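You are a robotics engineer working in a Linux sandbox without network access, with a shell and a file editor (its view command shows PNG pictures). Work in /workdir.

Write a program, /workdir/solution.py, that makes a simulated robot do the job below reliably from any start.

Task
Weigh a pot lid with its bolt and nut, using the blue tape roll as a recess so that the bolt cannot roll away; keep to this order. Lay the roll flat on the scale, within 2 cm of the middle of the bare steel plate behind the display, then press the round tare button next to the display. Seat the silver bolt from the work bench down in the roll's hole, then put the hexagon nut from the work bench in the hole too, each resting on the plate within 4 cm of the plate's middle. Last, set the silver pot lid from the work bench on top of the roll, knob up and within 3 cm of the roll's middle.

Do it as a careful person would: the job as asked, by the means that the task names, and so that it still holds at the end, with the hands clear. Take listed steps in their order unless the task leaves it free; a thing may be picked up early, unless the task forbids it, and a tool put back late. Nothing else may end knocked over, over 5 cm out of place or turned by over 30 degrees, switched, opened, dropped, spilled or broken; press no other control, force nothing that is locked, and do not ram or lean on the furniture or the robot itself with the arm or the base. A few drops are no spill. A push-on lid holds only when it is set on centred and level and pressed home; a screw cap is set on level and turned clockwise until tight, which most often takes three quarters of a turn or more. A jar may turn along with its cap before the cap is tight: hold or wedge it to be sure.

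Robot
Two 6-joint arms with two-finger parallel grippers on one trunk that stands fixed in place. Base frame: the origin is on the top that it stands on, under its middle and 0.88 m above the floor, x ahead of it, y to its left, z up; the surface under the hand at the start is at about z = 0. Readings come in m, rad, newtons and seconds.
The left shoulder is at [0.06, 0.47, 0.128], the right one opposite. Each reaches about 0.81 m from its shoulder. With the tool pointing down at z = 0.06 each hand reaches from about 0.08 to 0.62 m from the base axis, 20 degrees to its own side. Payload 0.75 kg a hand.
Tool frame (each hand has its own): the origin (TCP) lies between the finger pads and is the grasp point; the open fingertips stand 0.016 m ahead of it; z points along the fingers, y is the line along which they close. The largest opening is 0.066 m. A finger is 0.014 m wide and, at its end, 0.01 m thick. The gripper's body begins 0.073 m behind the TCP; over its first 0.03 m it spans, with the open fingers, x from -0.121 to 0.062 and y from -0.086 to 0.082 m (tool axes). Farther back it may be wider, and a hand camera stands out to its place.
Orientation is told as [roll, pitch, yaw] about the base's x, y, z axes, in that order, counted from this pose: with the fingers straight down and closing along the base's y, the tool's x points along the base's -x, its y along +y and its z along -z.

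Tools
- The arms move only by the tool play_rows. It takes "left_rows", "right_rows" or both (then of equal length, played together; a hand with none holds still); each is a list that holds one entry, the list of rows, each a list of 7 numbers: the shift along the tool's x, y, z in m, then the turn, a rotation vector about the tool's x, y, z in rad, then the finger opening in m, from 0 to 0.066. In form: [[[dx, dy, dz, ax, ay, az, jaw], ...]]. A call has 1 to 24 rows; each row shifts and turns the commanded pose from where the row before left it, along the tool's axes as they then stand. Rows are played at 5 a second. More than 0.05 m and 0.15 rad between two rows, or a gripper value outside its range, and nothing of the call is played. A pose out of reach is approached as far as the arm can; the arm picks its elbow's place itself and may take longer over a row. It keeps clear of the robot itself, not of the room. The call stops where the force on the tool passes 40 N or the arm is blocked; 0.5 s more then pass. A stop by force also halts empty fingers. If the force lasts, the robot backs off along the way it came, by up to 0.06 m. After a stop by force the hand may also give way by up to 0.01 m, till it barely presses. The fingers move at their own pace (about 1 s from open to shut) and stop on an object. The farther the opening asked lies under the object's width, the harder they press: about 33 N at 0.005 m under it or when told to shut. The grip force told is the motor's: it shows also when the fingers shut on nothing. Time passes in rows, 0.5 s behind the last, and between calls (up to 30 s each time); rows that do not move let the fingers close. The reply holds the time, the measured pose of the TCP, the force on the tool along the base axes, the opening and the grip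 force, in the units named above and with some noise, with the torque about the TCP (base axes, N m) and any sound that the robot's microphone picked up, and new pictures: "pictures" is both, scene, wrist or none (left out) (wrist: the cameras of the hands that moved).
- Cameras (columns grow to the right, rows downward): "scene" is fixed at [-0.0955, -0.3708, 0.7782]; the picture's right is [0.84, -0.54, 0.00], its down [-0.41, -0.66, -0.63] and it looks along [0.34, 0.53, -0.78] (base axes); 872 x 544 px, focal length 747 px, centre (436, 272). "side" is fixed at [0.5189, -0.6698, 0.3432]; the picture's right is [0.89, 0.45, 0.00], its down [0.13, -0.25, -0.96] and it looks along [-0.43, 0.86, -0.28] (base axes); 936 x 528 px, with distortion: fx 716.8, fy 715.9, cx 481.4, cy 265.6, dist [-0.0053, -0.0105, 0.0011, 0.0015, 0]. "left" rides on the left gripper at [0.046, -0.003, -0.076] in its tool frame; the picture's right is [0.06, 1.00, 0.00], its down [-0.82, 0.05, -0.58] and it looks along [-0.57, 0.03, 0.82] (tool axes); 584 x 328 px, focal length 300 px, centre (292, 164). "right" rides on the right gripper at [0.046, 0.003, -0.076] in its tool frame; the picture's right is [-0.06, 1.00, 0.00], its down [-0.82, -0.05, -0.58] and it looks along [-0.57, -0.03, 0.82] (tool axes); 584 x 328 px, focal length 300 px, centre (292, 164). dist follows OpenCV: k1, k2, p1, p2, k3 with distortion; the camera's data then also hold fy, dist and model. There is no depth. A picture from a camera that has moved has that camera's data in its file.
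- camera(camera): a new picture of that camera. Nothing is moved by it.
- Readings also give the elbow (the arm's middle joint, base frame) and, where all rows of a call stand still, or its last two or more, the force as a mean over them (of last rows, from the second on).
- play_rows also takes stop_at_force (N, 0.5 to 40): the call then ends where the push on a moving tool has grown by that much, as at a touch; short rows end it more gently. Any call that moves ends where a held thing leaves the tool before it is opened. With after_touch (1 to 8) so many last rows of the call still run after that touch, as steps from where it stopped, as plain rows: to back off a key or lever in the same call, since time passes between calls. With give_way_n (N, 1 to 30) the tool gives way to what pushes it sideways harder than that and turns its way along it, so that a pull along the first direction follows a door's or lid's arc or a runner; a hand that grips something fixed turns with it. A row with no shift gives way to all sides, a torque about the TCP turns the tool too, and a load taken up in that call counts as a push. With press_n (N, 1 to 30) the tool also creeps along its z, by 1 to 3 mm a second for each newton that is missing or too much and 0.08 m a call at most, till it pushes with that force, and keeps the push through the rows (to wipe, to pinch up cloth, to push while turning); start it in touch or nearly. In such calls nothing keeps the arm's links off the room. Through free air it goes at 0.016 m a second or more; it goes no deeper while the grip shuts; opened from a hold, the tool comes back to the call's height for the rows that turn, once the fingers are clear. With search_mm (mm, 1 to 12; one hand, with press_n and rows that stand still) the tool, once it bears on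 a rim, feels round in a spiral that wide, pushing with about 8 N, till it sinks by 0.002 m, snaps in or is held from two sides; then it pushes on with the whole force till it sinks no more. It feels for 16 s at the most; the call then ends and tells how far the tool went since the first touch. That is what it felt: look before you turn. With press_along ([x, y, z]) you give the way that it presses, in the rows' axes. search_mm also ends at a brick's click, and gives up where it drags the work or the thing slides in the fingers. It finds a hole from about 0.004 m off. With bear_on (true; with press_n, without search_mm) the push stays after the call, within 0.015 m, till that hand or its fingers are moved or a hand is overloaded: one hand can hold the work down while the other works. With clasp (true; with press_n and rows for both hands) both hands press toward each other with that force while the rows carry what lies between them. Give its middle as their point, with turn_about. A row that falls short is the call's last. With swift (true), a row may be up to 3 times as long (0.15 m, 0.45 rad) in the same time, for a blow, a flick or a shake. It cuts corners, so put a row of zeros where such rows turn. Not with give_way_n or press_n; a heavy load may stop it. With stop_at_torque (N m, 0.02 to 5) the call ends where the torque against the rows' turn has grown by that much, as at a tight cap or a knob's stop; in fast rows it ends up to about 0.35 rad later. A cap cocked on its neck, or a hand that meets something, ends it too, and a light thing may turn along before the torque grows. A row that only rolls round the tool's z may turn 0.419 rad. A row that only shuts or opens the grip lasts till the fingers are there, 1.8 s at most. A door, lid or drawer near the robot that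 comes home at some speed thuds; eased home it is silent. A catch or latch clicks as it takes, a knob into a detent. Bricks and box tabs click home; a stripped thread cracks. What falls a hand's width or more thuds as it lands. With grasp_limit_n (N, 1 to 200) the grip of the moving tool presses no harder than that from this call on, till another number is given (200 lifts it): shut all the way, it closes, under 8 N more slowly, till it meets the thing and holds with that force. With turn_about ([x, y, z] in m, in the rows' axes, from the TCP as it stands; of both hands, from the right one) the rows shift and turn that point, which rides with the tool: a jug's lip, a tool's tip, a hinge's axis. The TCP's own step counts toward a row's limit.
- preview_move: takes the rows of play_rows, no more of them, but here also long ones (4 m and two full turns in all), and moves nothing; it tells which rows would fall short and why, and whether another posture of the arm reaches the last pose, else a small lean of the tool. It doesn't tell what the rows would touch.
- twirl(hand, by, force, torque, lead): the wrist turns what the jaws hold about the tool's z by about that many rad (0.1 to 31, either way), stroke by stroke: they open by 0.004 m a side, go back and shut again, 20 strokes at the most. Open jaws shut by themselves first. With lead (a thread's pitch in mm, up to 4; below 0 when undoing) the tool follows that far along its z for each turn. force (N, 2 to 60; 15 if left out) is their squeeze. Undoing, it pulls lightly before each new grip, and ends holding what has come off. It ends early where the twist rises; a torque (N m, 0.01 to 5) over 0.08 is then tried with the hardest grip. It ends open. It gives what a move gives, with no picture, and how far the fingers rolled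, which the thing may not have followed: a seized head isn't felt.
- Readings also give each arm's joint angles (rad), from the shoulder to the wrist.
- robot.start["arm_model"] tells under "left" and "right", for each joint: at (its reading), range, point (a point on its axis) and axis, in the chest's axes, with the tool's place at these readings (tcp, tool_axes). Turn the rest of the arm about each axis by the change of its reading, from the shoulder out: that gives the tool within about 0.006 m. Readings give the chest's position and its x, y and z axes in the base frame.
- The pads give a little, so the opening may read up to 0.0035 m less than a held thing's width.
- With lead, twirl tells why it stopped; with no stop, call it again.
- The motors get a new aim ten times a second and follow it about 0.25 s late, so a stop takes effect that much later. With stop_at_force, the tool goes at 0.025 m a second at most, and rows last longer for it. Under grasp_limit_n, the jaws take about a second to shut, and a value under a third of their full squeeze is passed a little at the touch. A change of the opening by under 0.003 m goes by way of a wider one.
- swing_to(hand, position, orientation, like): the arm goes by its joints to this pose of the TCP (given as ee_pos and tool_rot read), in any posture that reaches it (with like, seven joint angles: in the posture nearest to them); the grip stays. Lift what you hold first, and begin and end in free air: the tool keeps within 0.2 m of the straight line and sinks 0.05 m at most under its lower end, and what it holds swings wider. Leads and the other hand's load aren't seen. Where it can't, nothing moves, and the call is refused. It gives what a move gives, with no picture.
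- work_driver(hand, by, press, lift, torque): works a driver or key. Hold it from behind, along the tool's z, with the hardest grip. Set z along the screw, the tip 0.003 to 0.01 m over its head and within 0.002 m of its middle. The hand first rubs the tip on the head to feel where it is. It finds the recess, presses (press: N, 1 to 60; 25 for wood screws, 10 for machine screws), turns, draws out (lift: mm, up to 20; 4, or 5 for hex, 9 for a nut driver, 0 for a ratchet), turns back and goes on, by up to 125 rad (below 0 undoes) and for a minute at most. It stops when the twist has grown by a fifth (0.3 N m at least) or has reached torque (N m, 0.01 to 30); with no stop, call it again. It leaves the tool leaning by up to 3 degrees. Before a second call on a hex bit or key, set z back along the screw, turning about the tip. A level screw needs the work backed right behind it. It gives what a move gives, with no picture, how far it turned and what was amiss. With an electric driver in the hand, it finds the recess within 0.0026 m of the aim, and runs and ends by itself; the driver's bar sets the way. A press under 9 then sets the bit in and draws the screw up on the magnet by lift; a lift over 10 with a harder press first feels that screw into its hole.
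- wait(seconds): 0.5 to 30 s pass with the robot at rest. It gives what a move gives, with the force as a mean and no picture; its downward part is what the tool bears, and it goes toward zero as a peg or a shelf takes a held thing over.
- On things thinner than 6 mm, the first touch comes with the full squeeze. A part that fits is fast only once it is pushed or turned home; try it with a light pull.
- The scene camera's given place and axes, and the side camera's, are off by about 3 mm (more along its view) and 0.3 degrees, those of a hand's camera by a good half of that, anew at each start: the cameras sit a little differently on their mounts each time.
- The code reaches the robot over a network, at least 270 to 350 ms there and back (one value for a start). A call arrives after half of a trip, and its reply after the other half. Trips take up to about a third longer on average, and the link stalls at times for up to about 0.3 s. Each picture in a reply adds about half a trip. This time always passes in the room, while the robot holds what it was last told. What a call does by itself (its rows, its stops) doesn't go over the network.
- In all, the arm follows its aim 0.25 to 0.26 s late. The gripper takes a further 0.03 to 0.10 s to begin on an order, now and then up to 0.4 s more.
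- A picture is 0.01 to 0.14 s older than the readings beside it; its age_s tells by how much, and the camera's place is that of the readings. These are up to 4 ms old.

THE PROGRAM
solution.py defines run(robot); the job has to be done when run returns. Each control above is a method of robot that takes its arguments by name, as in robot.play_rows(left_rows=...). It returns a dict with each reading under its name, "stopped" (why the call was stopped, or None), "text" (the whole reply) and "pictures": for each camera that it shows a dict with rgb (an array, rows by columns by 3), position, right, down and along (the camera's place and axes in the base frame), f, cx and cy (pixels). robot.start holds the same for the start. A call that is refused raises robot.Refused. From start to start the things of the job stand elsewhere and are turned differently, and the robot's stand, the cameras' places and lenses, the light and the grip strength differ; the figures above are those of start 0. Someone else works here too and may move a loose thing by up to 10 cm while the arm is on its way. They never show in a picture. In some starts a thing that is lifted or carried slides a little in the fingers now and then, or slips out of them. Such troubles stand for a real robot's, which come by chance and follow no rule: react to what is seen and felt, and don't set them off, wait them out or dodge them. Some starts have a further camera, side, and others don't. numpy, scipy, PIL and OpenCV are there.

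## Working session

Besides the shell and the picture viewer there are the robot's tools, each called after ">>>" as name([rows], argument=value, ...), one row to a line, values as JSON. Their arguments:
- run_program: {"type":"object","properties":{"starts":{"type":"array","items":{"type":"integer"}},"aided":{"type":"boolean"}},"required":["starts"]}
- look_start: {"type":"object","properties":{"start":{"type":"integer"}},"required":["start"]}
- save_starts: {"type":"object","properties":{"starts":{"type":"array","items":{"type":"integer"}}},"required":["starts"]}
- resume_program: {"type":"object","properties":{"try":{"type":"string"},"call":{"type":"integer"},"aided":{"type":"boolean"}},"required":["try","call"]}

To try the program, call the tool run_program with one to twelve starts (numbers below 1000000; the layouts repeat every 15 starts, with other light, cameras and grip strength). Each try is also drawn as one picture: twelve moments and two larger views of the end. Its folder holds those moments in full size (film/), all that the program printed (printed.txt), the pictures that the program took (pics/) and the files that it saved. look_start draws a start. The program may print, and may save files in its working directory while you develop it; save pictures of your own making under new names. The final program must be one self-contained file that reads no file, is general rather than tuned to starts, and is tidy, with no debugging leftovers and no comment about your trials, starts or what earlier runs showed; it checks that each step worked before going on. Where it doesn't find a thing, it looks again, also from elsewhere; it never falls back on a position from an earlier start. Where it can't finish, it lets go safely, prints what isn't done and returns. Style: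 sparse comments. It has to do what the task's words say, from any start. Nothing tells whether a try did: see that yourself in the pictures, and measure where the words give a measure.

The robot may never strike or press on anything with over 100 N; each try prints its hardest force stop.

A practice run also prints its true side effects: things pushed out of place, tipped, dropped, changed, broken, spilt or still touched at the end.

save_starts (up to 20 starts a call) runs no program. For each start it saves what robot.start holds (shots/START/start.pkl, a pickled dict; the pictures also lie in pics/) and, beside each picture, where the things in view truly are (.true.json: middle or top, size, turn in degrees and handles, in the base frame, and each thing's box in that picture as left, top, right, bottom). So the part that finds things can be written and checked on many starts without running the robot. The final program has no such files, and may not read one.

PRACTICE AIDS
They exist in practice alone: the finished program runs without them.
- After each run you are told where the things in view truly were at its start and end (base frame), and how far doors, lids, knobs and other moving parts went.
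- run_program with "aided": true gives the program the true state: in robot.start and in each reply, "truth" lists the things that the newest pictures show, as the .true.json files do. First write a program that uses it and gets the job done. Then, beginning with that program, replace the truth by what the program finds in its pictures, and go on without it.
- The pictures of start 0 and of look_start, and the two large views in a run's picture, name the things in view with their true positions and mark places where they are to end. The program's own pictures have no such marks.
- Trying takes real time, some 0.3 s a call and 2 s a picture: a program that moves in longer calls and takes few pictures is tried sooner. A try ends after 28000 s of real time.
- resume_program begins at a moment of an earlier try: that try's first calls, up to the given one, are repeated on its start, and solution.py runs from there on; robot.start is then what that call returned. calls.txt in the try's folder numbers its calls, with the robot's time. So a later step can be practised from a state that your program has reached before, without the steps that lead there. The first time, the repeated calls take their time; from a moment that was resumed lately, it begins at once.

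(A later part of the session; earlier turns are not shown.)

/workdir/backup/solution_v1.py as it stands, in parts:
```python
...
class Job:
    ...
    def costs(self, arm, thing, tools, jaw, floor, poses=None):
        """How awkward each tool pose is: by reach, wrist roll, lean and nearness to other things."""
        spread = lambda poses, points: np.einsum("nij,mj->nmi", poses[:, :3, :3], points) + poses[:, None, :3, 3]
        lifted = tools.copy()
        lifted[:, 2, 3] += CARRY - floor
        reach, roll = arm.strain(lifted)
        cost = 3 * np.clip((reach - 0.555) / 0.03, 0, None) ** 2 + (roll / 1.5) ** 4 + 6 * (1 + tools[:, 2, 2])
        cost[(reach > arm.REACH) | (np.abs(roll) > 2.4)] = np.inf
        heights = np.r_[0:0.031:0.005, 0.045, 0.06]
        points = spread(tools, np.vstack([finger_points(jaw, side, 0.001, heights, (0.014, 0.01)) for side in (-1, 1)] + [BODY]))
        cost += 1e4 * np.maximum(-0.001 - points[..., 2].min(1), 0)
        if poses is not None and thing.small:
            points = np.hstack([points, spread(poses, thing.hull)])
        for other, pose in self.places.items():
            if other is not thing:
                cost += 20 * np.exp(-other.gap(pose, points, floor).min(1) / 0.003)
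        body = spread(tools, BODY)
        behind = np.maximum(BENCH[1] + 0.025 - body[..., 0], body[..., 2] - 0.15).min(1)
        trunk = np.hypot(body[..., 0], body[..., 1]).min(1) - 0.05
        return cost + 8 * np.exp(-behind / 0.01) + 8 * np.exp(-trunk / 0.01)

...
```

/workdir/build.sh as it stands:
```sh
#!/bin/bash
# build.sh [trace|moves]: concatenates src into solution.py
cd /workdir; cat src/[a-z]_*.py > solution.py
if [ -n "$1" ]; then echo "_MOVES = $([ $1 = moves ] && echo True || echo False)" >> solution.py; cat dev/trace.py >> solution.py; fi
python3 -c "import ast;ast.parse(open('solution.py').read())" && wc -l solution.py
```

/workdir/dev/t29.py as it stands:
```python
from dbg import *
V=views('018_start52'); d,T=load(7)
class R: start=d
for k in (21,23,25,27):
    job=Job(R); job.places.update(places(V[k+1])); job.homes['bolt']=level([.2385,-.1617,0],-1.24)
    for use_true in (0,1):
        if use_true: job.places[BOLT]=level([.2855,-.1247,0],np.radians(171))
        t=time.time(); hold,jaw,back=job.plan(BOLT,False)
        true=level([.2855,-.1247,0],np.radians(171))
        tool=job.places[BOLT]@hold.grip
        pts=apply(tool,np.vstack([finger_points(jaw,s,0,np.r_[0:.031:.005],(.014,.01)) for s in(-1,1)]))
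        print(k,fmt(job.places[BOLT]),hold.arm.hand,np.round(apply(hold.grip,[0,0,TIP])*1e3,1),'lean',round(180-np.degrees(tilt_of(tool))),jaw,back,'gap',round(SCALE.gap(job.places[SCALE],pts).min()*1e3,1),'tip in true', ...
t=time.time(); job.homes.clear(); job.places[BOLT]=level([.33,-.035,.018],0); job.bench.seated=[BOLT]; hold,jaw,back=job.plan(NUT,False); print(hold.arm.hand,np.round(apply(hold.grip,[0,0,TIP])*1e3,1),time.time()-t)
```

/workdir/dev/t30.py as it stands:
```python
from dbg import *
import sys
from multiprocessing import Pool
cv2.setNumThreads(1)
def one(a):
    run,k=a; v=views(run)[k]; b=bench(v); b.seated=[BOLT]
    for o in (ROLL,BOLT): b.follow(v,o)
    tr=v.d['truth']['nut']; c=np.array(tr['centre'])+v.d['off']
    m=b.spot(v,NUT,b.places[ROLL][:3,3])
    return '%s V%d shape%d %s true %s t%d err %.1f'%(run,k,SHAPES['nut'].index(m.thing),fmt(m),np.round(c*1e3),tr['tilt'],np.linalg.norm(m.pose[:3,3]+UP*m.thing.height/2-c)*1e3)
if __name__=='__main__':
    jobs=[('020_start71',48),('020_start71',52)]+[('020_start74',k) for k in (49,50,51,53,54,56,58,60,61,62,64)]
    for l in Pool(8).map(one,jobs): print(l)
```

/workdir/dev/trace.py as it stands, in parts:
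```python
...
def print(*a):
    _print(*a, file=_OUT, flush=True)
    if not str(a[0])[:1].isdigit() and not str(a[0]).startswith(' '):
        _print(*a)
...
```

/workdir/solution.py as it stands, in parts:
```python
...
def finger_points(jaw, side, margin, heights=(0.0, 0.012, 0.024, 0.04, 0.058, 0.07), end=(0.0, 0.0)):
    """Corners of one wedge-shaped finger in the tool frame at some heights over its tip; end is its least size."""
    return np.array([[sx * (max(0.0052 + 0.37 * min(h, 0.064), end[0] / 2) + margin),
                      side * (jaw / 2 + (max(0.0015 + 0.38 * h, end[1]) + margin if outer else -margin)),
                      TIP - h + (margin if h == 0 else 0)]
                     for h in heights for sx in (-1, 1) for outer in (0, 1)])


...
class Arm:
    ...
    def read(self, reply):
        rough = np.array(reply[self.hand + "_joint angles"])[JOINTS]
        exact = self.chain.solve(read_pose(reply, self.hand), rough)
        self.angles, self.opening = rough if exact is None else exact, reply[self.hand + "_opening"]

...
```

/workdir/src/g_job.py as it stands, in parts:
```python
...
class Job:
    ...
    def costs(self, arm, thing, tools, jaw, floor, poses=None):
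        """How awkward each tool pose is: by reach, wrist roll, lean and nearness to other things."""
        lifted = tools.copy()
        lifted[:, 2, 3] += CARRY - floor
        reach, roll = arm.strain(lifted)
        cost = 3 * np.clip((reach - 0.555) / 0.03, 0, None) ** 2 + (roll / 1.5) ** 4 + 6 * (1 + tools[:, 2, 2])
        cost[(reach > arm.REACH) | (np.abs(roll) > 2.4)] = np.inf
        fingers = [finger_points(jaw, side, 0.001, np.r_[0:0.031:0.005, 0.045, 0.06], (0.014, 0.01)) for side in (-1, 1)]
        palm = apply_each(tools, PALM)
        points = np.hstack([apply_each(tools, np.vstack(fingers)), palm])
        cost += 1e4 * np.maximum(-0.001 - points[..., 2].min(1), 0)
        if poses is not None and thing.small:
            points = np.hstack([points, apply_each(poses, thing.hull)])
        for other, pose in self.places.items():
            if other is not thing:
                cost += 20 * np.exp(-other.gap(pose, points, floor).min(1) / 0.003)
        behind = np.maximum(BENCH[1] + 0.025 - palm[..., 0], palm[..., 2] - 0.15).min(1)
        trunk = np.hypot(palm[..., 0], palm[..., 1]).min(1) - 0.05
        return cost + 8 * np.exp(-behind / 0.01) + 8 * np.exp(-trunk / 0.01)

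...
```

```bash
cd /workdir; cat src/c_see.py
```

```text
# ---------------------------------------------------------------- seeing

Match = namedtuple("Match", "thing pose merit score likeness information")
merit = attrgetter("merit")
FAINT = 0.018  # the relative gradient at which an edge counts half


def edge_field(rgb, valid, coarse=1.0):
    """Per pixel: the doubled-angle direction of the colour gradient, and its squared strength."""
    image = cv2.GaussianBlur(rgb.astype(np.float32), (0, 0), 0.8 * coarse)
    light = cv2.GaussianBlur(image.mean(2), (0, 0), 4 * coarse) + 25
    gx, gy = (cv2.Sobel(image, cv2.CV_32F, *d) * coarse / (8 * light[..., None]) for d in ((1, 0), (0, 1)))
    xx, yy, xy = (gx * gx).mean(2), (gy * gy).mean(2), (gx * gy).mean(2)
    return np.dstack([xx - yy, 2 * xy, xx + yy]) * valid[..., None].astype(np.float32)


def highlights(rgb):
    """How far each pixel is lighter than the ground about it, from 0 to 1."""
    grey = rgb.min(2)
    return np.clip((np.log((grey + 10.0) / (cv2.medianBlur(grey, 41) + 10.0)) - 0.1) / 0.5, 0, 1).astype(np.float32)


def sample(image, pixels, method=cv2.INTER_LINEAR):
    pixels = (pixels - 0.5).astype(np.float32)
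    return cv2.remap(image, pixels[..., 0], pixels[..., 1], method)


def stencil(thing, edges, turn, pad, bright):
    """The cues that a thing gives on its grid, at one turn."""
    def cells(points):
        return tuple((np.rint((points @ rot(UP * turn).T)[:, 1::-1] / thing.grid).astype(int) + pad).T)

    cues = np.zeros((2 * pad + 1, 2 * pad + 1, 3 if bright else 2), np.float32)
    angle = 2 * (np.arctan2(edges[:, 3], -edges[:, 4]) + turn)
    np.add.at(cues[..., :2], cells(edges[:, :3]), np.c_[np.cos(angle), np.sin(angle)])
    if bright:
        np.add.at(cues[..., 2], cells(thing.body), 0.6 * len(edges) / len(thing.body))
        np.add.at(cues[..., 2], cells(thing.around), -0.9 * len(edges) / len(thing.around))
    return cues


class View:
    """A picture with its camera's pose."""

    def __init__(self, picture, pose=None):
        self.rgb = np.ascontiguousarray(picture["rgb"])
        self.pose = camera_pose(picture) if pose is None else pose
        self.focal = np.array([picture["f"], picture.get("fy", picture["f"])])
        self.centre = np.array([picture["cx"], picture["cy"]])
        self.dist, self.white = picture.get("dist"), np.percentile(self.rgb.mean(2), 99.9) + 1
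        self.valid = np.zeros(self.rgb.shape[:2], np.uint8)
        self.valid[2:-2, 2:-2] = 1
        self.fields = {}

    def without(self, *bodies):
        """The same view, blind where these convex bodies stand."""
        view = copy(self)
        view.valid, view.fields = self.valid.copy(), {}
        for points in bodies:
            ahead = points[(points - self.pose[:3, 3]) @ self.pose[:3, 2] > 0.005]
            cv2.fillConvexPoly(view.valid, cv2.convexHull(np.int32(self.project(ahead))), 0)
        return view

    def project(self, points):
        local = (points - self.pose[:3, 3]) @ self.pose[:3, :3]
        x, y = np.moveaxis(local[..., :2] / np.maximum(local[..., 2:], 1e-3), -1, 0)
        if self.dist is not None:
            k1, k2, p1, p2, k3 = self.dist
            r2 = x * x + y * y
            k = 1 + np.polyval([k3, k2, k1, 0], np.minimum(r2, 1))
            x, y = x * k + 2 * p1 * x * y + p2 * (r2 + 2 * x * x), y * k + p1 * (r2 + 2 * y * y) + 2 * p2 * x * y
        return np.clip(np.stack([x, y], -1) * self.focal + self.centre, -5000, 5000)

    def shows(self, points):
        return sample(self.valid, self.project(points)[None], cv2.INTER_NEAREST)[0] > 0

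    def colours(self, points):
        return sample(self.rgb, self.project(points)[None])[0][self.shows(points)].astype(float)

    def field(self, coarse):
        if coarse not in self.fields:
            self.fields[coarse] = edge_field(self.rgb, self.valid, coarse)
        return self.fields[coarse]

    def unrest(self, points):
        """The mean strength of the edges at these points."""
        return np.sqrt(sample(self.field(1.0), self.project(points)[None])[0, :, 2]).mean() + 0.003

    def cues(self, points, bright):
        """The edges, and the highlights if asked for, on a level grid of points."""
        pixels = self.project(points)
        image = sample(self.rgb, pixels, cv2.INTER_CUBIC)
        valid = cv2.erode(sample(self.valid, pixels, cv2.INTER_NEAREST), np.ones((3, 3)))
        field = edge_field(image, valid)
        field = cv2.GaussianBlur(field[..., :2] / (field[..., 2:] + (3 * FAINT) ** 2), (0, 0), 0.8)
        return np.dstack([field, highlights(image) * valid]) if bright else field

    def candidates(self, thing, area, floor=0.0, count=4, turns=None, allowed=None):
        """The level poses in an area where the thing's outline matches best."""
        turns, bright = thing.turns if turns is None else turns, thing.small and floor == 0
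        step, pad = thing.grid, int((thing.size + 0.009) / thing.grid) + 1
        xs, ys = (np.arange(lo - pad * step, hi + (pad + 1) * step, step) for lo, hi in (area[:2], area[2:]))
        x, y = np.meshgrid(xs, ys)
        places = np.dstack([x, y, np.full_like(x, floor)])[pad:-pad, pad:-pad]
        possible = allowed(places) if allowed else True
        if not np.any(possible):
            return []
        scores = np.zeros((len(turns), *places.shape[:2]), np.float32)
        for z, edges in thing.layers:
            field = self.cues(np.dstack([x, y, np.full_like(x, floor + z)]), bright)
            for score, turn in zip(scores, turns):
                score += cv2.matchTemplate(field, stencil(thing, edges, turn, pad, bright), cv2.TM_CCORR)
        best, found = scores.max(0) * possible, []
        while len(found) < count and best.max() > 0:
            row, column = np.unravel_index(best.argmax(), best.shape)
            found.append(level(places[row, column], turns[scores[:, row, column].argmax()]))
            cv2.circle(best, (int(column), int(row)), 6, 0, -1)
        return found

    def measure(self, thing, pose, reach, coarse):
        """For each outline point in view: how it moves with the pose, and the nearest edge's offset and strength."""
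        edges = thing.edges(apply(inverse(pose), self.pose[:3, 3]))
        points = apply(pose, edges[:, :3])
        shown = self.shows(points)
        if shown.sum() < 8:
            return None
        points, ways = points[shown], edges[shown, 3:] @ pose[:3, :3].T
        pixels = self.project(points)
        slope = (self.project(points[:, None] + 1e-4 * np.eye(3)) - pixels[:, None]) / 1e-4
        normal = np.einsum("ni,nij->nj", ways, slope)[:, ::-1] * [1, -1]
        normal /= np.linalg.norm(normal, axis=1, keepdims=True) + 1e-9
        shift = np.einsum("nij,nj->ni", slope, normal) / coarse
        steps = np.arange(-reach - 0.5, reach + 0.6, 0.5)
        probes = pixels[:, None] + coarse * normal[:, None] * steps[:, None]
        field = sample(self.field(coarse), probes, cv2.INTER_CUBIC)
        u, v = normal.T[..., None]
        aligned = field[..., 0] * (u * u - v * v) + field[..., 1] * 2 * u * v
        profile = np.sqrt(np.maximum(2 * aligned - field[..., 2], 0))
        before, here, after = profile[:, :-2], profile[:, 1:-1], profile[:, 2:]
        peaks = np.where((here >= before) & (here > after), here, 0)
        pick = np.arange(len(points)), (np.sqrt(peaks) * np.exp(-0.7 * (steps[1:-1] / reach) ** 2)).argmax(1)
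        bend = np.minimum(before[pick] - 2 * here[pick] + after[pick], -1e-9)
        offset = steps[1:-1][pick[1]] + np.clip(0.25 * (before[pick] - after[pick]) / bend, -0.25, 0.25)
        strength = peaks[pick] ** 2 / (peaks[pick] ** 2 + FAINT ** 2)
        return np.c_[shift, np.cross(points - pose[:3, 3], shift)], offset, strength, edges[shown, :3], shown.mean()

    def fit(self, thing, pose, spread, reach=4):
        """Pulls the outline onto the picture's edges; spread is the doubt in pose (shifts, then turns)."""
        prior, twist = np.diag(np.asarray(spread, float) ** -2), np.zeros(6)
        coarse = max(1.0, round(2 * thing.grain * self.focal[0] / np.linalg.norm((pose - self.pose)[:3, 3])) / 2)
        for span in np.maximum(np.round(reach * np.array([1, 1, 0.7, 0.5, 0.3, 0, 0])), 2):
            found = self.measure(thing, nudged(pose, twist), span, coarse)
            if found is None:
                return Match(thing, pose, 0.0, 0.0, 0.0, None)
            slope, offset, strength, points, seen = found
            change = np.zeros(6)
            for width in span * np.array([0.8, 0.5, 0.3]):
                weight = strength / (1 + ((offset - slope @ change) / width) ** 2) ** 2
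                information = slope.T @ (slope * weight[:, None])
                change = np.linalg.solve(information + prior, slope.T @ (weight * offset) - prior @ twist)
            twist += change
        agreement = strength * np.exp(-((offset - slope @ change) / 1.3) ** 2)
        marks = [agreement[mark].sum() / max(mark.sum(), 1) for mark in thing.marks(points)]
        score = agreement.mean() * np.prod([0.6 + 0.4 * ramp(mark, 0.25, 0.5) for mark in marks])
        pose = nudged(pose, twist)
        likeness, whole = thing.likeness(self, pose), min(1, (seen / 0.78) ** 2 if thing.small else seen / 0.38)
        return Match(thing, pose, score * (0.3 + 0.7 * likeness) * whole, score, likeness, information)


def camera_pose(picture):
    axes = np.c_[picture["right"], picture["down"], picture["along"]]
    return frame(picture["position"], Rotation.from_matrix(axes).as_matrix())


def finger_points(jaw, side, margin, heights=(0.0, 0.012, 0.024, 0.04, 0.058, 0.07), end=(0.0, 0.0)):
    """Corners of one wedge-shaped finger in the tool frame at some heights over its tip; end is its least size."""
    return np.array([[sx * (max(0.0052 + 0.37 * min(h, 0.064), end[0] / 2) + margin),
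                      side * (jaw / 2 + (max(0.0015 + 0.38 * h, end[1]) + margin if outer else -margin)),
                      TIP - h + (margin if h == 0 else 0)]
                     for h in heights for sx in (-1, 1) for outer in (0, 1)])
```

```bash
cd /workdir; python3 - <<'E'
p='src/g_job.py'
s=open(p).read()
s=s.replace('''        fingers = [finger_points(jaw, side, 0.001, np.r_[0:0.031:0.005, 0.045, 0.06], (0.014, 0.01)) for side in (-1, 1)]
''','''        heights = np.r_[0:0.031:0.005, 0.045, 0.06]
        fingers = [finger_points(jaw, side, 0.001, heights, (0.014, 0.01)) for side in (-1, 1)]
''')
open(p,'w').write(s)
E
./build.sh; wc -l solution.py; awk 'length>120{print FILENAME": "FNR}' solution.py
cat > dev/lint.py <<'E'
import ast, builtins, symtable, sys, re
src=open('/workdir/solution.py').read()
top=symtable.symtable(src,'s','exec')
defined={s.get_name() for s in top.get_symbols() if s.is_assigned() or s.is_imported() or s.is_namespace()}
def walk(t):
    for s in t.get_symbols():
        if s.is_global() and s.is_referenced() and s.get_name() not in defined and not hasattr(builtins,s.get_name()):
            print('UNDEFINED',t.get_name(),s.get_name())
        if t.get_type()=='function' and s.is_local() and not s.is_referenced() and not s.get_name().startswith(('_','.')) and s.get_name()!='self':
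            free=any(s.get_name() in [x.get_name() for x in c.get_symbols() if x.is_free()] for c in t.get_children())
            if not free: print('unused local',t.get_name(),s.get_name())
    for c in t.get_children(): walk(c)
walk(top)
tree=ast.parse(src)
names=set(defined)
for n in ast.walk(tree):
    if isinstance(n,ast.FunctionDef): names.add(n.name)
    if isinstance(n,ast.Attribute) and isinstance(n.ctx,ast.Store): names.add(n.attr)
for n in sorted(names):
    if len(re.findall(r'\b'+n+r'\b',src))<2: print('once',n)
attrs={n.attr for n in ast.walk(tree) if isinstance(n,ast.Attribute)}
cl=set(names)
for n in ast.walk(tree):
    if isinstance(n,ast.Name) and isinstance(n.ctx,ast.Store): cl.add(n.id)
print(sorted(attrs-cl))
E
python3 dev/lint.py; (time python3 dev/t29.py) 2>&1 | tail -12; (time python3 dev/t30.py) 2>&1 | tail -20
```

```text
1358 solution.py
1358 solution.py
unused local aside shifts
unused local edges eye
unused local marks points
unused local likeness view
unused local likeness pose
unused local judge floor
unused local candidates score
unused local finger_points jaw
unused local finger_points side
unused local finger_points margin
unused local finger_points end
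unused local rows_between jaw
unused local room thing
unused local room floor
unused local survey thing
unused local costs jaw
unused local costs heights
unused local goals spot
unused local holds lift
['CV_32F', 'GaussianBlur', 'INTER_CUBIC', 'INTER_LINEAR', 'INTER_NEAREST', 'Refused', 'Sobel', 'T', 'TM_CCORR', '__name__', '_replace', 'abs', 'add', 'all', 'any', 'append', 'arange', 'arccos', 'arctan2', 'argmax', 'argmin', 'argsort', 'array', 'array_split', 'as_euler', 'as_matrix', 'as_rotvec', 'asarray', 'ascontiguousarray', 'astype', 'c_', 'camera', 'cholesky', 'clear', 'clip', 'concatenate', 'convexHull', 'cos', 'cross', 'cumsum', 'diag', 'diff', 'dstack', 'einsum', 'erode', 'exp', 'fillConvexPoly', 'flatnonzero', 'float32', 'from_euler', 'from_matrix', 'from_rotvec', 'full', 'full_like', 'get', 'hstack', 'hypot', 'inf', 'insert', 'int32', 'inv', 'items', 'join', 'linalg', 'linspace', 'log', 'matchTemplate', 'max', 'maximum', 'mean', 'median', 'medianBlur', 'meshgrid', 'min', 'minimum', 'moveaxis', 'negative', 'norm', 'ones', 'ones_like', 'percentile', 'pi', 'play_rows', 'polyval', 'pop', 'prod', 'ptp', 'r_', 'radians', 'remap', 'reshape', 'rint', 'round', 'searchsorted', 'setdefault', 'sign', 'sin', 'sqrt', 'stack', 'sum', 'svd', 'swing_to', 'tolist', 'uint8', 'unravel_index', 'update', 'vstack', 'where', 'zeros', 'zeros_like']
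21 [285.5 -124.7 0.0 y171 t0] right [0.  6.  4.1] lean 24 0.066 True gap 4.2 tip in true [-0.   6.   4.1] 0.2
23 [287.5 -123.4 0.0 y168 t0] right [0.  6.  4.1] lean 24 0.066 True gap 0.4 tip in true [-1.4  4.4  4.1] 0.2
23 [285.5 -124.7 0.0 y171 t0] right [0.  6.  4.1] lean 24 0.066 True gap 4.2 tip in true [-0.   6.   4.1] 0.2
25 [287.3 -122.6 0.0 y166 t0] right [0.  6.  4.1] lean 24 0.066 True gap -1.3 tip in true [-1.   3.6  4.1] 0.2
25 [285.5 -124.7 0.0 y171 t0] right [0.  6.  4.1] lean 24 0.066 True gap 4.2 tip in true [-0.   6.   4.1] 0.2
27 [285.0 -122.5 0.0 y167 t0] right [0.  6.  4.1] lean 24 0.066 True gap -1.2 tip in true [1.2 3.9 4.1] 0.2
27 [285.5 -124.7 0.0 y171 t0] right [0.  6.  4.1] lean 24 0.066 True gap 4.2 tip in true [-0.   6.   4.1] 0.2
left [0. 0. 2.] 12.430816411972046

real	0m16.234s
user	0m13.803s
sys	0m2.262s
020_start71 V48 shape0 M([318.5 8.3 29.4 y0 t0] m0.71 s0.82 l0.82) true [318.   9.  34.] t176 err 1.1
020_start71 V52 shape0 M([318.6 9.0 29.6 y1 t0] m0.64 s0.78 l0.74) true [318.   9.  34.] t176 err 0.7
020_start74 V49 shape0 M([333.3 -15.2 29.1 y62 t0] m0.64 s0.85 l0.74) true [334. -16.  32.] t4 err 1.3
020_start74 V50 shape0 M([333.2 -15.9 29.7 y-1 t0] m0.84 s0.90 l0.91) true [334. -16.  32.] t4 err 1.9
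020_start74 V51 shape0 M([334.6 -14.3 29.7 y1 t0] m0.56 s0.71 l0.70) true [334. -16.  32.] t4 err 2.2
020_start74 V53 shape0 M([333.7 -15.8 29.2 y-2 t0] m0.81 s0.94 l0.81) true [334. -16.  32.] t4 err 1.2
020_start74 V54 shape0 M([334.3 -15.0 29.5 y2 t0] m0.57 s0.73 l0.70) true [334. -16.  32.] t4 err 1.6
020_start74 V56 shape0 M([334.5 -14.9 29.6 y1 t0] m0.57 s0.73 l0.70) true [334. -16.  32.] t4 err 1.8
020_start74 V58 shape0 M([333.8 -15.2 29.1 y3 t0] m0.67 s0.83 l0.72) true [334. -16.  32.] t4 err 1.2
020_start74 V60 shape0 M([333.8 -15.8 28.9 y1 t0] m0.81 s0.92 l0.83) true [334. -16.  32.] t4 err 1.0
020_start74 V61 shape0 M([334.6 -14.7 29.4 y2 t0] m0.57 s0.73 l0.70) true [334. -16.  32.] t4 err 1.8
020_start74 V62 shape0 M([333.8 -15.5 28.7 y3 t0] m0.69 s0.85 l0.73) true [334. -16.  32.] t4 err 0.8
020_start74 V64 shape0 M([334.2 -15.2 29.3 y1 t0] m0.56 s0.71 l0.70) true [334. -16.  32.] t4 err 1.4

real	0m52.964s
user	1m39.114s
sys	0m1.598s
```

>>> run_program(starts=[100,101,102,103,104,105,106,107,108,109,110,111], aided=false)

```text
start 100: the program ran to its end; ended at 399 s after 149 calls; force stops 0; side effects: none; picture: runs/025_start100/film.png
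truly, at the start (base frame, m): masking tape middle [0.329, -0.281, 0.013], turned -35.0 degrees; kitchen scale pan top [0.323, -0.081, 0.018], turned -90.0 degrees; kitchen scale tare button middle [0.219, -0.136, 0.019], slid to -0.0 (shut 0.0, open 0.002); bolt middle [0.195, -0.213, 0.009], turned -157.0 degrees; nut middle [0.238, 0.069, 0.004], turned -44.0 degrees; metal lid middle [0.35, 0.12, 0.031], turned -90.0 degrees; kitchen scale middle [0.305, -0.081, 0.009], turned -90.0 degrees; copper drum middle [0.588, -0.239, 0.072], turned -70.0 degrees; sanding block middle [0.27, 0.27, 0.015], turned -10.0 degrees; copper drum middle [0.62, -0.558, 0.072], turned -20.0 degrees; hand brush middle [0.4, 0.37, 0.039], turned -87.0 degrees
truly, at the end (base frame, m): masking tape middle [0.321, -0.078, 0.031], turned -30.0 degrees; kitchen scale pan top [0.323, -0.081, 0.018], turned -90.0 degrees; kitchen scale tare button middle [0.219, -0.136, 0.019], slid to -0.0 (shut 0.0, open 0.002); bolt middle [0.315, -0.072, 0.027], turned -155.0 degrees; nut middle [0.326, -0.096, 0.022], turned -134.0 degrees; metal lid middle [0.322, -0.078, 0.058], turned -90.0 degrees; polish tin middle [0.265, 0.42, 0.014], turned -80.0 degrees; hand brush middle [0.4, 0.37, 0.039], turned -87.0 degrees; degreaser bottle middle [0.385, 0.58, 0.112], turned -70.0 degrees; sanding block middle [0.27, 0.27, 0.015], turned -10.0 degrees; index card middle [0.25, 0.6, 0.001], turned -86.0 degrees; ink pad middle [0.143, 0.625, 0.008], turned 0.0 degrees; pot handle middle [0.046, 0.653, 0.008], turned -81.0 degrees; copper drum middle [0.6, 0.39, 0.072], turned -90.0 degrees; pot handle middle [-0.018, 0.649, 0.008], turned -90.0 degrees; rubber stamp middle [0.385, 0.73, 0.039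], turned -90.0 degrees
truly, parts that move: kitchen scale tare button slides from 0 (shut) to 2 (open) mm: -0 at the start, -0 to 2.1 on the way, -0 at the end; degreaser bottle trigger turns from 0 (shut) to 20 (open) degrees: -0 at the start, -0 to -0 on the way, -0 at the end
Done.

start 101: the program ran to its end; ended at 369 s after 151 calls; force stops 0; side effects: none; picture: runs/025_start101/film.png
truly, at the start (base frame, m): masking tape middle [0.327, -0.199, 0.013], turned 63.0 degrees; kitchen scale pan top [0.323, 0.019, 0.018], turned -90.0 degrees; kitchen scale tare button middle [0.219, -0.036, 0.019], slid to -0.0 (shut 0.0, open 0.002); bolt middle [0.206, -0.183, 0.009], turned -109.0 degrees; nut middle [0.239, 0.273, 0.004], turned 150.0 degrees; metal lid middle [0.356, 0.211, 0.031], turned 2.0 degrees; kitchen scale middle [0.305, 0.019, 0.009], turned -90.0 degrees; copper drum middle [0.588, -0.139, 0.072], turned -70.0 degrees; sanding block middle [0.27, 0.37, 0.015], turned -10.0 degrees; hand brush middle [0.4, 0.47, 0.039], turned -87.0 degrees; copper drum middle [0.62, -0.458, 0.072], turned -20.0 degrees; polish tin middle [0.265, 0.52, 0.014], turned -80.0 degrees
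truly, at the end (base frame, m): masking tape middle [0.321, 0.018, 0.031], turned 75.0 degrees; kitchen scale pan top [0.323, 0.019, 0.018], turned -90.0 degrees; kitchen scale tare button middle [0.219, -0.036, 0.019], slid to -0.0 (shut 0.0, open 0.002); bolt middle [0.314, 0.024, 0.027], turned -151.0 degrees; nut middle [0.327, -0.002, 0.022], turned 106.0 degrees; metal lid middle [0.323, 0.017, 0.058], turned 3.0 degrees; sanding block middle [0.27, 0.37, 0.015], turned -10.0 degrees; hand brush middle [0.4, 0.47, 0.039], turned -87.0 degrees; polish tin middle [0.265, 0.52, 0.014], turned -80.0 degrees; degreaser bottle trigger middle [0.375, 0.709, 0.18], turned to -0.0 degrees (shut 0.0, open 20.0); degreaser bottle middle [0.385, 0.68, 0.112], turned -70.0 degrees; index card middle [0.25, 0.7, 0.001], turned -86.0 degrees; ink pad middle [0.143, 0.725, 0.008], turned 0.0 degrees; copper drum middle [0.6, 0.49, 0.072], turned -90.0 degrees; copper drum middle [0.62, -0.458, 0.072], turned -20.0 degrees
truly, parts that move: kitchen scale tare button slides from 0 (shut) to 2 (open) mm: -0 at the start, -0 to 2 on the way, -0 at the end; degreaser bottle trigger turns from 0 (shut) to 20 (open) degrees: -0 at the start, -0 to -0 on the way, -0 at the end
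Done.

start 102: the program ran to its end; ended at 466 s after 168 calls; force stops 0; side effects: none; picture: runs/025_start102/film.png
truly, at the start (base frame, m): masking tape middle [0.321, -0.25, 0.013], turned -160.0 degrees; kitchen scale pan top [0.323, -0.081, 0.018], turned -90.0 degrees; kitchen scale tare button middle [0.219, -0.136, 0.019], slid to -0.0 (shut 0.0, open 0.002); bolt middle [0.206, -0.27, 0.009], turned 114.0 degrees; nut middle [0.188, 0.028, 0.004], turned 175.0 degrees; metal lid middle [0.35, 0.12, 0.031], turned -90.0 degrees; kitchen scale middle [0.305, -0.081, 0.009], turned -90.0 degrees; copper drum middle [0.588, -0.239, 0.072], turned -70.0 degrees; sanding block middle [0.27, 0.27, 0.015], turned -10.0 degrees; copper drum middle [0.62, -0.558, 0.072], turned -20.0 degrees; hand brush middle [0.4, 0.37, 0.039], turned -87.0 degrees
truly, at the end (base frame, m): masking tape middle [0.323, -0.079, 0.031], turned -158.0 degrees; kitchen scale pan top [0.323, -0.081, 0.018], turned -90.0 degrees; kitchen scale tare button middle [0.219, -0.136, 0.019], slid to -0.0 (shut 0.0, open 0.002); bolt middle [0.322, -0.071, 0.027], turned 25.0 degrees; nut middle [0.329, -0.091, 0.022], turned -179.0 degrees; metal lid middle [0.324, -0.081, 0.058], turned -90.0 degrees; degreaser bottle trigger middle [0.375, 0.609, 0.18], turned to -0.0 degrees (shut 0.0, open 20.0); polish tin middle [0.265, 0.42, 0.014], turned -80.0 degrees; degreaser bottle middle [0.385, 0.58, 0.112], turned -70.0 degrees; hand brush middle [0.4, 0.37, 0.039], turned -87.0 degrees; sanding block middle [0.27, 0.27, 0.015], turned -10.0 degrees; index card middle [0.25, 0.6, 0.001], turned -86.0 degrees; ink pad middle [0.143, 0.625, 0.008], turned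 0.0 degrees; copper drum middle [0.6, 0.39, 0.072], turned -90.0 degrees; rubber stamp middle [0.385, 0.73, 0.039], turned -90.0 degrees; steel parts dish middle [0.235, 0.76, 0.021], turned -90.0 degrees
truly, parts that move: kitchen scale tare button slides from 0 (shut) to 2 (open) mm: -0 at the start, -0 to 2 on the way, -0 at the end; degreaser bottle trigger turns from 0 (shut) to 20 (open) degrees: -0 at the start, -0 to -0 on the way, -0 at the end
bolt: the grasp missed
Done.

start 103: the program ran to its end; ended at 360 s after 146 calls; force stops 0; side effects: none; picture: runs/025_start103/film.png
truly, at the start (base frame, m): masking tape middle [0.331, -0.214, 0.013], turned -164.0 degrees; kitchen scale pan top [0.323, -0.031, 0.018], turned -90.0 degrees; kitchen scale tare button middle [0.219, -0.086, 0.019], slid to -0.0 (shut 0.0, open 0.002); bolt middle [0.213, -0.194, 0.009], turned 90.0 degrees; nut middle [0.237, 0.181, 0.004], turned 119.0 degrees; metal lid middle [0.35, 0.17, 0.031], turned -90.0 degrees; kitchen scale middle [0.305, -0.031, 0.009], turned -90.0 degrees; sanding block middle [0.27, 0.32, 0.015], turned -10.0 degrees; copper drum middle [0.588, -0.189, 0.072], turned -70.0 degrees; hand brush middle [0.4, 0.42, 0.039], turned -87.0 degrees; copper drum middle [0.62, -0.508, 0.072], turned -20.0 degrees; polish tin middle [0.265, 0.47, 0.014], turned -80.0 degrees; copper drum middle [0.6, 0.44, 0.072], turned -90.0 degrees
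truly, at the end (base frame, m): masking tape middle [0.323, -0.028, 0.031], turned -162.0 degrees; kitchen scale pan top [0.323, -0.031, 0.018], turned -90.0 degrees; kitchen scale tare button middle [0.219, -0.086, 0.019], slid to -0.0 (shut 0.0, open 0.002); bolt middle [0.321, -0.02, 0.027], turned 28.0 degrees; nut middle [0.324, -0.04, 0.022], turned 61.0 degrees; metal lid middle [0.323, -0.029, 0.058], turned -90.0 degrees; polish tin middle [0.265, 0.47, 0.014], turned -80.0 degrees; sanding block middle [0.27, 0.32, 0.015], turned -10.0 degrees; hand brush middle [0.4, 0.42, 0.039], turned -87.0 degrees; degreaser bottle trigger middle [0.375, 0.659, 0.18], turned to -0.0 degrees (shut 0.0, open 20.0); degreaser bottle middle [0.385, 0.63, 0.112], turned -70.0 degrees; index card middle [0.25, 0.65, 0.001], turned -86.0 degrees; ink pad middle [0.143, 0.675, 0.008], turned 0.0 degrees; copper drum middle [0.6, 0.44, 0.072], turned -90.0 degrees; pot handle middle [0.046, 0.703, 0.008], turned -81.0 degrees; copper drum middle [0.62, -0.508, 0.072], turned -20.0 degrees
truly, parts that move: kitchen scale tare button slides from 0 (shut) to 2 (open) mm: -0 at the start, -0 to 2 on the way, -0 at the end; degreaser bottle trigger turns from 0 (shut) to 20 (open) degrees: -0 at the start, -0 to -0 on the way, -0 at the end
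Done.

start 104: the program ran to its end; ended at 347 s after 147 calls; force stops 0; side effects: none; picture: runs/025_start104/film.png
truly, at the start (base frame, m): masking tape middle [0.336, -0.199, 0.013], turned -172.0 degrees; kitchen scale pan top [0.323, -0.031, 0.018], turned -90.0 degrees; kitchen scale tare button middle [0.219, -0.086, 0.019], slid to -0.0 (shut 0.0, open 0.002); bolt middle [0.205, -0.23, 0.009], turned 49.0 degrees; nut middle [0.231, 0.217, 0.004], turned -2.0 degrees; metal lid middle [0.35, 0.17, 0.031], turned -90.0 degrees; kitchen scale middle [0.305, -0.031, 0.009], turned -90.0 degrees; copper drum middle [0.588, -0.189, 0.072], turned -70.0 degrees; sanding block middle [0.27, 0.32, 0.015], turned -10.0 degrees; copper drum middle [0.62, -0.508, 0.072], turned -20.0 degrees; hand brush middle [0.4, 0.42, 0.039], turned -87.0 degrees
truly, at the end (base frame, m): masking tape middle [0.321, -0.034, 0.031], turned -177.0 degrees; kitchen scale pan top [0.323, -0.031, 0.018], turned -90.0 degrees; kitchen scale tare button middle [0.219, -0.086, 0.019], slid to -0.0 (shut 0.0, open 0.002); bolt middle [0.314, -0.029, 0.027], turned 27.0 degrees; nut middle [0.331, -0.052, 0.022], turned 0.0 degrees; metal lid middle [0.32, -0.036, 0.058], turned -90.0 degrees; polish tin middle [0.265, 0.47, 0.014], turned -80.0 degrees; sanding block middle [0.27, 0.32, 0.015], turned -10.0 degrees; hand brush middle [0.4, 0.42, 0.039], turned -87.0 degrees; degreaser bottle trigger middle [0.375, 0.659, 0.18], turned to -0.0 degrees (shut 0.0, open 20.0); degreaser bottle middle [0.385, 0.63, 0.112], turned -70.0 degrees; index card middle [0.25, 0.65, 0.001], turned -86.0 degrees; ink pad middle [0.143, 0.675, 0.008], turned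 0.0 degrees; copper drum middle [0.6, 0.44, 0.072], turned -90.0 degrees; pot handle middle [0.046, 0.703, 0.008], turned -81.0 degrees; copper drum middle [0.62, -0.508, 0.072], turned -20.0 degrees
truly, parts that move: kitchen scale tare button slides from 0 (shut) to 2 (open) mm: -0 at the start, -0 to 2 on the way, -0 at the end; degreaser bottle trigger turns from 0 (shut) to 20 (open) degrees: -0 at the start, -0 to -0 on the way, -0 at the end
Done.

start 105: the program ran to its end; ended at 363 s after 147 calls; force stops 0; side effects: none; picture: runs/025_start105/film.png
truly, at the start (base frame, m): masking tape middle [0.34, -0.16, 0.013], turned -90.0 degrees; kitchen scale pan top [0.323, 0.019, 0.018], turned -90.0 degrees; kitchen scale tare button middle [0.219, -0.036, 0.019], slid to -0.0 (shut 0.0, open 0.002); bolt middle [0.228, -0.146, 0.009], turned 22.0 degrees; nut middle [0.237, 0.224, 0.004], turned 120.0 degrees; metal lid middle [0.35, 0.22, 0.031], turned -90.0 degrees; copper drum middle [0.588, -0.139, 0.072], turned -70.0 degrees; kitchen scale middle [0.305, 0.019, 0.009], turned -90.0 degrees; sanding block middle [0.27, 0.37, 0.015], turned -10.0 degrees; hand brush middle [0.4, 0.47, 0.039], turned -87.0 degrees; copper drum middle [0.62, -0.458, 0.072], turned -20.0 degrees
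truly, at the end (base frame, m): masking tape middle [0.322, 0.018, 0.031], turned -106.0 degrees; kitchen scale pan top [0.323, 0.019, 0.018], turned -90.0 degrees; kitchen scale tare button middle [0.219, -0.036, 0.019], slid to -0.0 (shut 0.0, open 0.002); bolt middle [0.321, 0.025, 0.027], turned 29.0 degrees; nut middle [0.333, 0.003, 0.022], turned 60.0 degrees; metal lid middle [0.323, 0.019, 0.058], turned -91.0 degrees; sanding block middle [0.27, 0.37, 0.015], turned -10.0 degrees; hand brush middle [0.4, 0.47, 0.039], turned -87.0 degrees; polish tin middle [0.265, 0.52, 0.014], turned -80.0 degrees; degreaser bottle trigger middle [0.375, 0.709, 0.18], turned to -0.0 degrees (shut 0.0, open 20.0); degreaser bottle middle [0.385, 0.68, 0.112], turned -70.0 degrees; index card middle [0.25, 0.7, 0.001], turned -86.0 degrees; ink pad middle [0.143, 0.725, 0.008], turned 0.0 degrees; copper drum middle [0.6, 0.49, 0.072], turned -90.0 degrees; copper drum middle [0.62, -0.458, 0.072], turned -20.0 degrees
truly, parts that move: kitchen scale tare button slides from 0 (shut) to 2 (open) mm: -0 at the start, -0 to 2 on the way, -0 at the end; degreaser bottle trigger turns from 0 (shut) to 20 (open) degrees: -0 at the start, -0 to -0 on the way, -0 at the end
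Done.

start 106: the program ran to its end; ended at 385 s after 150 calls; force stops 0; side effects: none; picture: runs/025_start106/film.png
truly, at the start (base frame, m): masking tape middle [0.332, -0.29, 0.013], turned -119.0 degrees; kitchen scale pan top [0.323, -0.081, 0.018], turned -90.0 degrees; kitchen scale tare button middle [0.219, -0.136, 0.019], slid to -0.0 (shut 0.0, open 0.002); bolt middle [0.182, -0.258, 0.009], turned 148.0 degrees; nut middle [0.208, 0.027, 0.004], turned 74.0 degrees; metal lid middle [0.35, 0.12, 0.031], turned -90.0 degrees; kitchen scale middle [0.305, -0.081, 0.009], turned -90.0 degrees; sanding block middle [0.27, 0.27, 0.015], turned -10.0 degrees; hand brush middle [0.4, 0.37, 0.039], turned -87.0 degrees; copper drum middle [0.588, -0.239, 0.072], turned -70.0 degrees
truly, at the end (base frame, m): masking tape middle [0.32, -0.082, 0.031], turned -119.0 degrees; kitchen scale pan top [0.323, -0.082, 0.018], turned -89.0 degrees; kitchen scale tare button middle [0.22, -0.138, 0.019], slid to -0.0 (shut 0.0, open 0.002); bolt middle [0.312, -0.074, 0.027], turned -155.0 degrees; nut middle [0.322, -0.098, 0.022], turned 46.0 degrees; metal lid middle [0.322, -0.083, 0.058], turned -75.0 degrees; degreaser bottle trigger middle [0.375, 0.609, 0.18], turned to -0.0 degrees (shut 0.0, open 20.0); polish tin middle [0.265, 0.42, 0.014], turned -80.0 degrees; degreaser bottle middle [0.385, 0.58, 0.112], turned -70.0 degrees; hand brush middle [0.4, 0.37, 0.039], turned -87.0 degrees; sanding block middle [0.27, 0.27, 0.015], turned -10.0 degrees; index card middle [0.25, 0.6, 0.001], turned -86.0 degrees; ink pad middle [0.143, 0.625, 0.008], turned 0.0 degrees; copper drum middle [0.6, 0.39, 0.072], turned -90.0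 degrees; steel parts dish middle [0.235, 0.76, 0.021], turned -90.0 degrees; rubber stamp middle [0.385, 0.73, 0.039], turned -90.0 degrees
truly, parts that move: kitchen scale tare button slides from 0 (shut) to 2 (open) mm: -0 at the start, -0 to 2 on the way, -0 at the end; degreaser bottle trigger turns from 0 (shut) to 20 (open) degrees: -0 at the start, -0 to -0 on the way, -0 at the end
Done.

start 107: the program ran to its end; ended at 365 s after 149 calls; force stops 0; side effects: none; picture: runs/025_start107/film.png
truly, at the start (base frame, m): masking tape middle [0.311, -0.214, 0.013], turned -94.0 degrees; kitchen scale pan top [0.323, -0.031, 0.018], turned -90.0 degrees; kitchen scale tare button middle [0.219, -0.086, 0.019], slid to -0.0 (shut 0.0, open 0.002); bolt middle [0.191, -0.207, 0.009], turned -44.0 degrees; nut middle [0.24, 0.094, 0.004], turned 171.0 degrees; metal lid middle [0.35, 0.17, 0.031], turned -90.0 degrees; kitchen scale middle [0.305, -0.031, 0.009], turned -90.0 degrees; copper drum middle [0.588, -0.189, 0.072], turned -70.0 degrees; sanding block middle [0.27, 0.32, 0.015], turned -10.0 degrees; hand brush middle [0.4, 0.42, 0.039], turned -87.0 degrees; copper drum middle [0.62, -0.508, 0.072], turned -20.0 degrees
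truly, at the end (base frame, m): masking tape middle [0.322, -0.036, 0.031], turned -82.0 degrees; kitchen scale pan top [0.323, -0.031, 0.018], turned -90.0 degrees; kitchen scale tare button middle [0.219, -0.086, 0.019], slid to -0.0 (shut 0.0, open 0.002); bolt middle [0.315, -0.03, 0.027], turned -154.0 degrees; nut middle [0.333, -0.048, 0.022], turned -180.0 degrees; metal lid middle [0.322, -0.037, 0.058], turned -90.0 degrees; polish tin middle [0.265, 0.47, 0.014], turned -80.0 degrees; hand brush middle [0.4, 0.42, 0.039], turned -87.0 degrees; sanding block middle [0.27, 0.32, 0.015], turned -10.0 degrees; degreaser bottle trigger middle [0.375, 0.659, 0.18], turned to -0.0 degrees (shut 0.0, open 20.0); degreaser bottle middle [0.385, 0.63, 0.112], turned -70.0 degrees; index card middle [0.25, 0.65, 0.001], turned -86.0 degrees; ink pad middle [0.143, 0.675, 0.008], turned 0.0 degrees; copper drum middle [0.6, 0.44, 0.072], turned -90.0 degrees; copper drum middle [0.62, -0.508, 0.072], turned -20.0 degrees
truly, parts that move: kitchen scale tare button slides from 0 (shut) to 2 (open) mm: -0 at the start, -0 to 2 on the way, -0 at the end; degreaser bottle trigger turns from 0 (shut) to 20 (open) degrees: -0 at the start, -0 to -0 on the way, -0 at the end
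Done.

start 108: the program ran to its end; ended at 370 s after 150 calls; force stops 0; side effects: none; picture: runs/025_start108/film.png
truly, at the start (base frame, m): masking tape middle [0.322, -0.234, 0.013], turned 8.0 degrees; kitchen scale pan top [0.323, -0.031, 0.018], turned -90.0 degrees; kitchen scale tare button middle [0.219, -0.086, 0.019], slid to -0.0 (shut 0.0, open 0.002); bolt middle [0.193, -0.177, 0.009], turned -90.0 degrees; nut middle [0.219, 0.165, 0.004], turned -26.0 degrees; metal lid middle [0.35, 0.17, 0.031], turned -90.0 degrees; kitchen scale middle [0.305, -0.031, 0.009], turned -90.0 degrees; copper drum middle [0.588, -0.189, 0.072], turned -70.0 degrees; sanding block middle [0.27, 0.32, 0.015], turned -10.0 degrees; copper drum middle [0.62, -0.508, 0.072], turned -20.0 degrees; hand brush middle [0.4, 0.42, 0.039], turned -87.0 degrees
truly, at the end (base frame, m): masking tape middle [0.322, -0.031, 0.031], turned 7.0 degrees; kitchen scale pan top [0.323, -0.031, 0.018], turned -90.0 degrees; kitchen scale tare button middle [0.219, -0.086, 0.019], slid to -0.0 (shut 0.0, open 0.002); bolt middle [0.314, -0.023, 0.027], turned -154.0 degrees; nut middle [0.328, -0.05, 0.022], turned -75.0 degrees; metal lid middle [0.32, -0.032, 0.058], turned -91.0 degrees; polish tin middle [0.265, 0.47, 0.014], turned -80.0 degrees; sanding block middle [0.27, 0.32, 0.015], turned -10.0 degrees; hand brush middle [0.4, 0.42, 0.039], turned -87.0 degrees; degreaser bottle trigger middle [0.375, 0.659, 0.18], turned to -0.0 degrees (shut 0.0, open 20.0); degreaser bottle middle [0.385, 0.63, 0.112], turned -70.0 degrees; index card middle [0.25, 0.65, 0.001], turned -86.0 degrees; ink pad middle [0.143, 0.675, 0.008], turned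 0.0 degrees; copper drum middle [0.6, 0.44, 0.072], turned -90.0 degrees; pot handle middle [0.046, 0.703, 0.008], turned -81.0 degrees; copper drum middle [0.62, -0.508, 0.072], turned -20.0 degrees
truly, parts that move: kitchen scale tare button slides from 0 (shut) to 2 (open) mm: -0 at the start, -0 to 2 on the way, -0 at the end; degreaser bottle trigger turns from 0 (shut) to 20 (open) degrees: -0 at the start, -0 to -0 on the way, -0 at the end
Done.

start 109: the program ran to its end; ended at 369 s after 151 calls; force stops 0; side effects: none; picture: runs/025_start109/film.png
truly, at the start (base frame, m): masking tape middle [0.324, -0.296, 0.013], turned -59.0 degrees; kitchen scale pan top [0.323, -0.081, 0.018], turned -90.0 degrees; kitchen scale tare button middle [0.219, -0.136, 0.019], slid to -0.0 (shut 0.0, open 0.002); bolt middle [0.192, -0.23, 0.009], turned 3.0 degrees; nut middle [0.232, 0.14, 0.004], turned 150.0 degrees; metal lid middle [0.35, 0.12, 0.031], turned -90.0 degrees; kitchen scale middle [0.305, -0.081, 0.009], turned -90.0 degrees; sanding block middle [0.27, 0.27, 0.015], turned -10.0 degrees; hand brush middle [0.4, 0.37, 0.039], turned -87.0 degrees; copper drum middle [0.588, -0.239, 0.072], turned -70.0 degrees; polish tin middle [0.265, 0.42, 0.014], turned -80.0 degrees; copper drum middle [0.6, 0.39, 0.072], turned -90.0 degrees
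truly, at the end (base frame, m): masking tape middle [0.322, -0.08, 0.031], turned -59.0 degrees; kitchen scale pan top [0.323, -0.081, 0.018], turned -90.0 degrees; kitchen scale tare button middle [0.219, -0.136, 0.019], slid to -0.0 (shut 0.0, open 0.002); bolt middle [0.319, -0.073, 0.027], turned 25.0 degrees; nut middle [0.331, -0.089, 0.022], turned 121.0 degrees; metal lid middle [0.321, -0.081, 0.058], turned -90.0 degrees; degreaser bottle trigger middle [0.375, 0.609, 0.18], turned to -0.0 degrees (shut 0.0, open 20.0); polish tin middle [0.265, 0.42, 0.014], turned -80.0 degrees; hand brush middle [0.4, 0.37, 0.039], turned -87.0 degrees; degreaser bottle middle [0.385, 0.58, 0.112], turned -70.0 degrees; sanding block middle [0.27, 0.27, 0.015], turned -10.0 degrees; index card middle [0.25, 0.6, 0.001], turned -86.0 degrees; ink pad middle [0.143, 0.625, 0.008], turned 0.0 degrees; pot handle middle [0.046, 0.653, 0.008], turned -81.0 degrees; copper drum middle [0.6, 0.39, 0.072], turned -90.0 degrees; pot handle middle [-0.018, 0.649, 0.008], turned -90.0 degrees
truly, parts that move: kitchen scale tare button slides from 0 (shut) to 2 (open) mm: -0 at the start, -0 to 2 on the way, -0 at the end; degreaser bottle trigger turns from 0 (shut) to 20 (open) degrees: -0 at the start, -0 to -0 on the way, -0 at the end
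Done.

start 110: the program ran to its end; ended at 376 s after 150 calls; force stops 0; side effects: none; picture: runs/025_start110/film.png
truly, at the start (base frame, m): masking tape middle [0.325, -0.226, 0.013], turned -66.0 degrees; kitchen scale pan top [0.323, -0.031, 0.018], turned -90.0 degrees; kitchen scale tare button middle [0.219, -0.086, 0.019], slid to -0.0 (shut 0.0, open 0.002); bolt middle [0.197, -0.218, 0.009], turned -149.0 degrees; nut middle [0.207, 0.079, 0.004], turned -6.0 degrees; metal lid middle [0.38, 0.164, 0.031], turned -91.0 degrees; kitchen scale middle [0.305, -0.031, 0.009], turned -90.0 degrees; copper drum middle [0.588, -0.189, 0.072], turned -70.0 degrees; sanding block middle [0.27, 0.32, 0.015], turned -10.0 degrees; hand brush middle [0.4, 0.42, 0.039], turned -87.0 degrees; copper drum middle [0.62, -0.508, 0.072], turned -20.0 degrees
truly, at the end (base frame, m): masking tape middle [0.321, -0.029, 0.031], turned -63.0 degrees; kitchen scale pan top [0.323, -0.031, 0.018], turned -90.0 degrees; kitchen scale tare button middle [0.219, -0.086, 0.019], slid to -0.0 (shut 0.0, open 0.002); bolt middle [0.315, -0.019, 0.027], turned -154.0 degrees; nut middle [0.334, -0.039, 0.022], turned 0.0 degrees; metal lid middle [0.321, -0.029, 0.058], turned -77.0 degrees; polish tin middle [0.265, 0.47, 0.014], turned -80.0 degrees; hand brush middle [0.4, 0.42, 0.039], turned -87.0 degrees; sanding block middle [0.27, 0.32, 0.015], turned -10.0 degrees; degreaser bottle middle [0.385, 0.63, 0.112], turned -70.0 degrees; index card middle [0.25, 0.65, 0.001], turned -86.0 degrees; ink pad middle [0.143, 0.675, 0.008], turned 0.0 degrees; copper drum middle [0.6, 0.44, 0.072], turned -90.0 degrees; pot handle middle [0.046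, 0.703, 0.008], turned -81.0 degrees; copper drum middle [0.62, -0.508, 0.072], turned -20.0 degrees
truly, parts that move: kitchen scale tare button slides from 0 (shut) to 2 (open) mm: -0 at the start, -0 to 2 on the way, -0 at the end
Done.

start 111: the program ran to its end; ended at 481 s after 192 calls; force stops 0; side effects: none; picture: runs/025_start111/film.png
truly, at the start (base frame, m): masking tape middle [0.33, -0.269, 0.013], turned 7.0 degrees; kitchen scale pan top [0.323, -0.081, 0.018], turned -90.0 degrees; kitchen scale tare button middle [0.219, -0.136, 0.019], slid to -0.0 (shut 0.0, open 0.002); bolt middle [0.198, -0.281, 0.009], turned 109.0 degrees; nut middle [0.215, 0.056, 0.004], turned 32.0 degrees; metal lid middle [0.372, 0.115, 0.031], turned -1.0 degrees; degreaser bottle trigger middle [0.375, 0.609, 0.18], turned to -0.0 degrees (shut 0.0, open 20.0); degreaser bottle middle [0.385, 0.58, 0.112], turned -70.0 degrees; hand brush middle [0.4, 0.37, 0.039], turned -87.0 degrees; copper drum middle [0.6, 0.39, 0.072], turned -90.0 degrees; polish tin middle [0.265, 0.42, 0.014], turned -80.0 degrees; copper drum middle [0.588, -0.239, 0.072], turned -70.0 degrees; index card middle [0.25, 0.6, 0.001], turned -86.0 degrees; sanding block middle [0.27, 0.27, 0.015], turned -10.0 degrees; rubber stamp middle [0.385, 0.73, 0.039], turned -90.0 degrees; small copper drum middle [0.61, 0.69, 0.06], turned -50.0 degrees
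truly, at the end (base frame, m): masking tape middle [0.32, -0.084, 0.031], turned 1.0 degrees; kitchen scale pan top [0.323, -0.081, 0.018], turned -90.0 degrees; kitchen scale tare button middle [0.219, -0.136, 0.019], slid to -0.0 (shut 0.0, open 0.002); bolt middle [0.316, -0.074, 0.026], turned 28.0 degrees; nut middle [0.328, -0.099, 0.022], turned -179.0 degrees; metal lid middle [0.321, -0.085, 0.058], turned -77.0 degrees; degreaser bottle trigger middle [0.375, 0.609, 0.18], turned to -0.0 degrees (shut 0.0, open 20.0); polish tin middle [0.265, 0.42, 0.014], turned -80.0 degrees; degreaser bottle middle [0.385, 0.58, 0.112], turned -70.0 degrees; hand brush middle [0.4, 0.37, 0.039], turned -87.0 degrees; sanding block middle [0.27, 0.27, 0.015], turned -10.0 degrees; index card middle [0.25, 0.6, 0.001], turned -86.0 degrees; ink pad middle [0.143, 0.625, 0.008], turned 0.0 degrees; pot handle middle [0.046, 0.653, 0.008], turned -81.0 degrees; copper drum middle [0.6, 0.39, 0.072], turned -90.0 degrees; rubber stamp middle [0.385, 0.73, 0.039], turned -90.0 degrees
truly, parts that move: kitchen scale tare button slides from 0 (shut) to 2 (open) mm: -0 at the start, -0 to 2 on the way, -0 at the end; degreaser bottle trigger turns from 0 (shut) to 20 (open) degrees: -0 at the start, -0 to -0 on the way, -0 at the end
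bolt: it slipped out of the fingers
Done.
```

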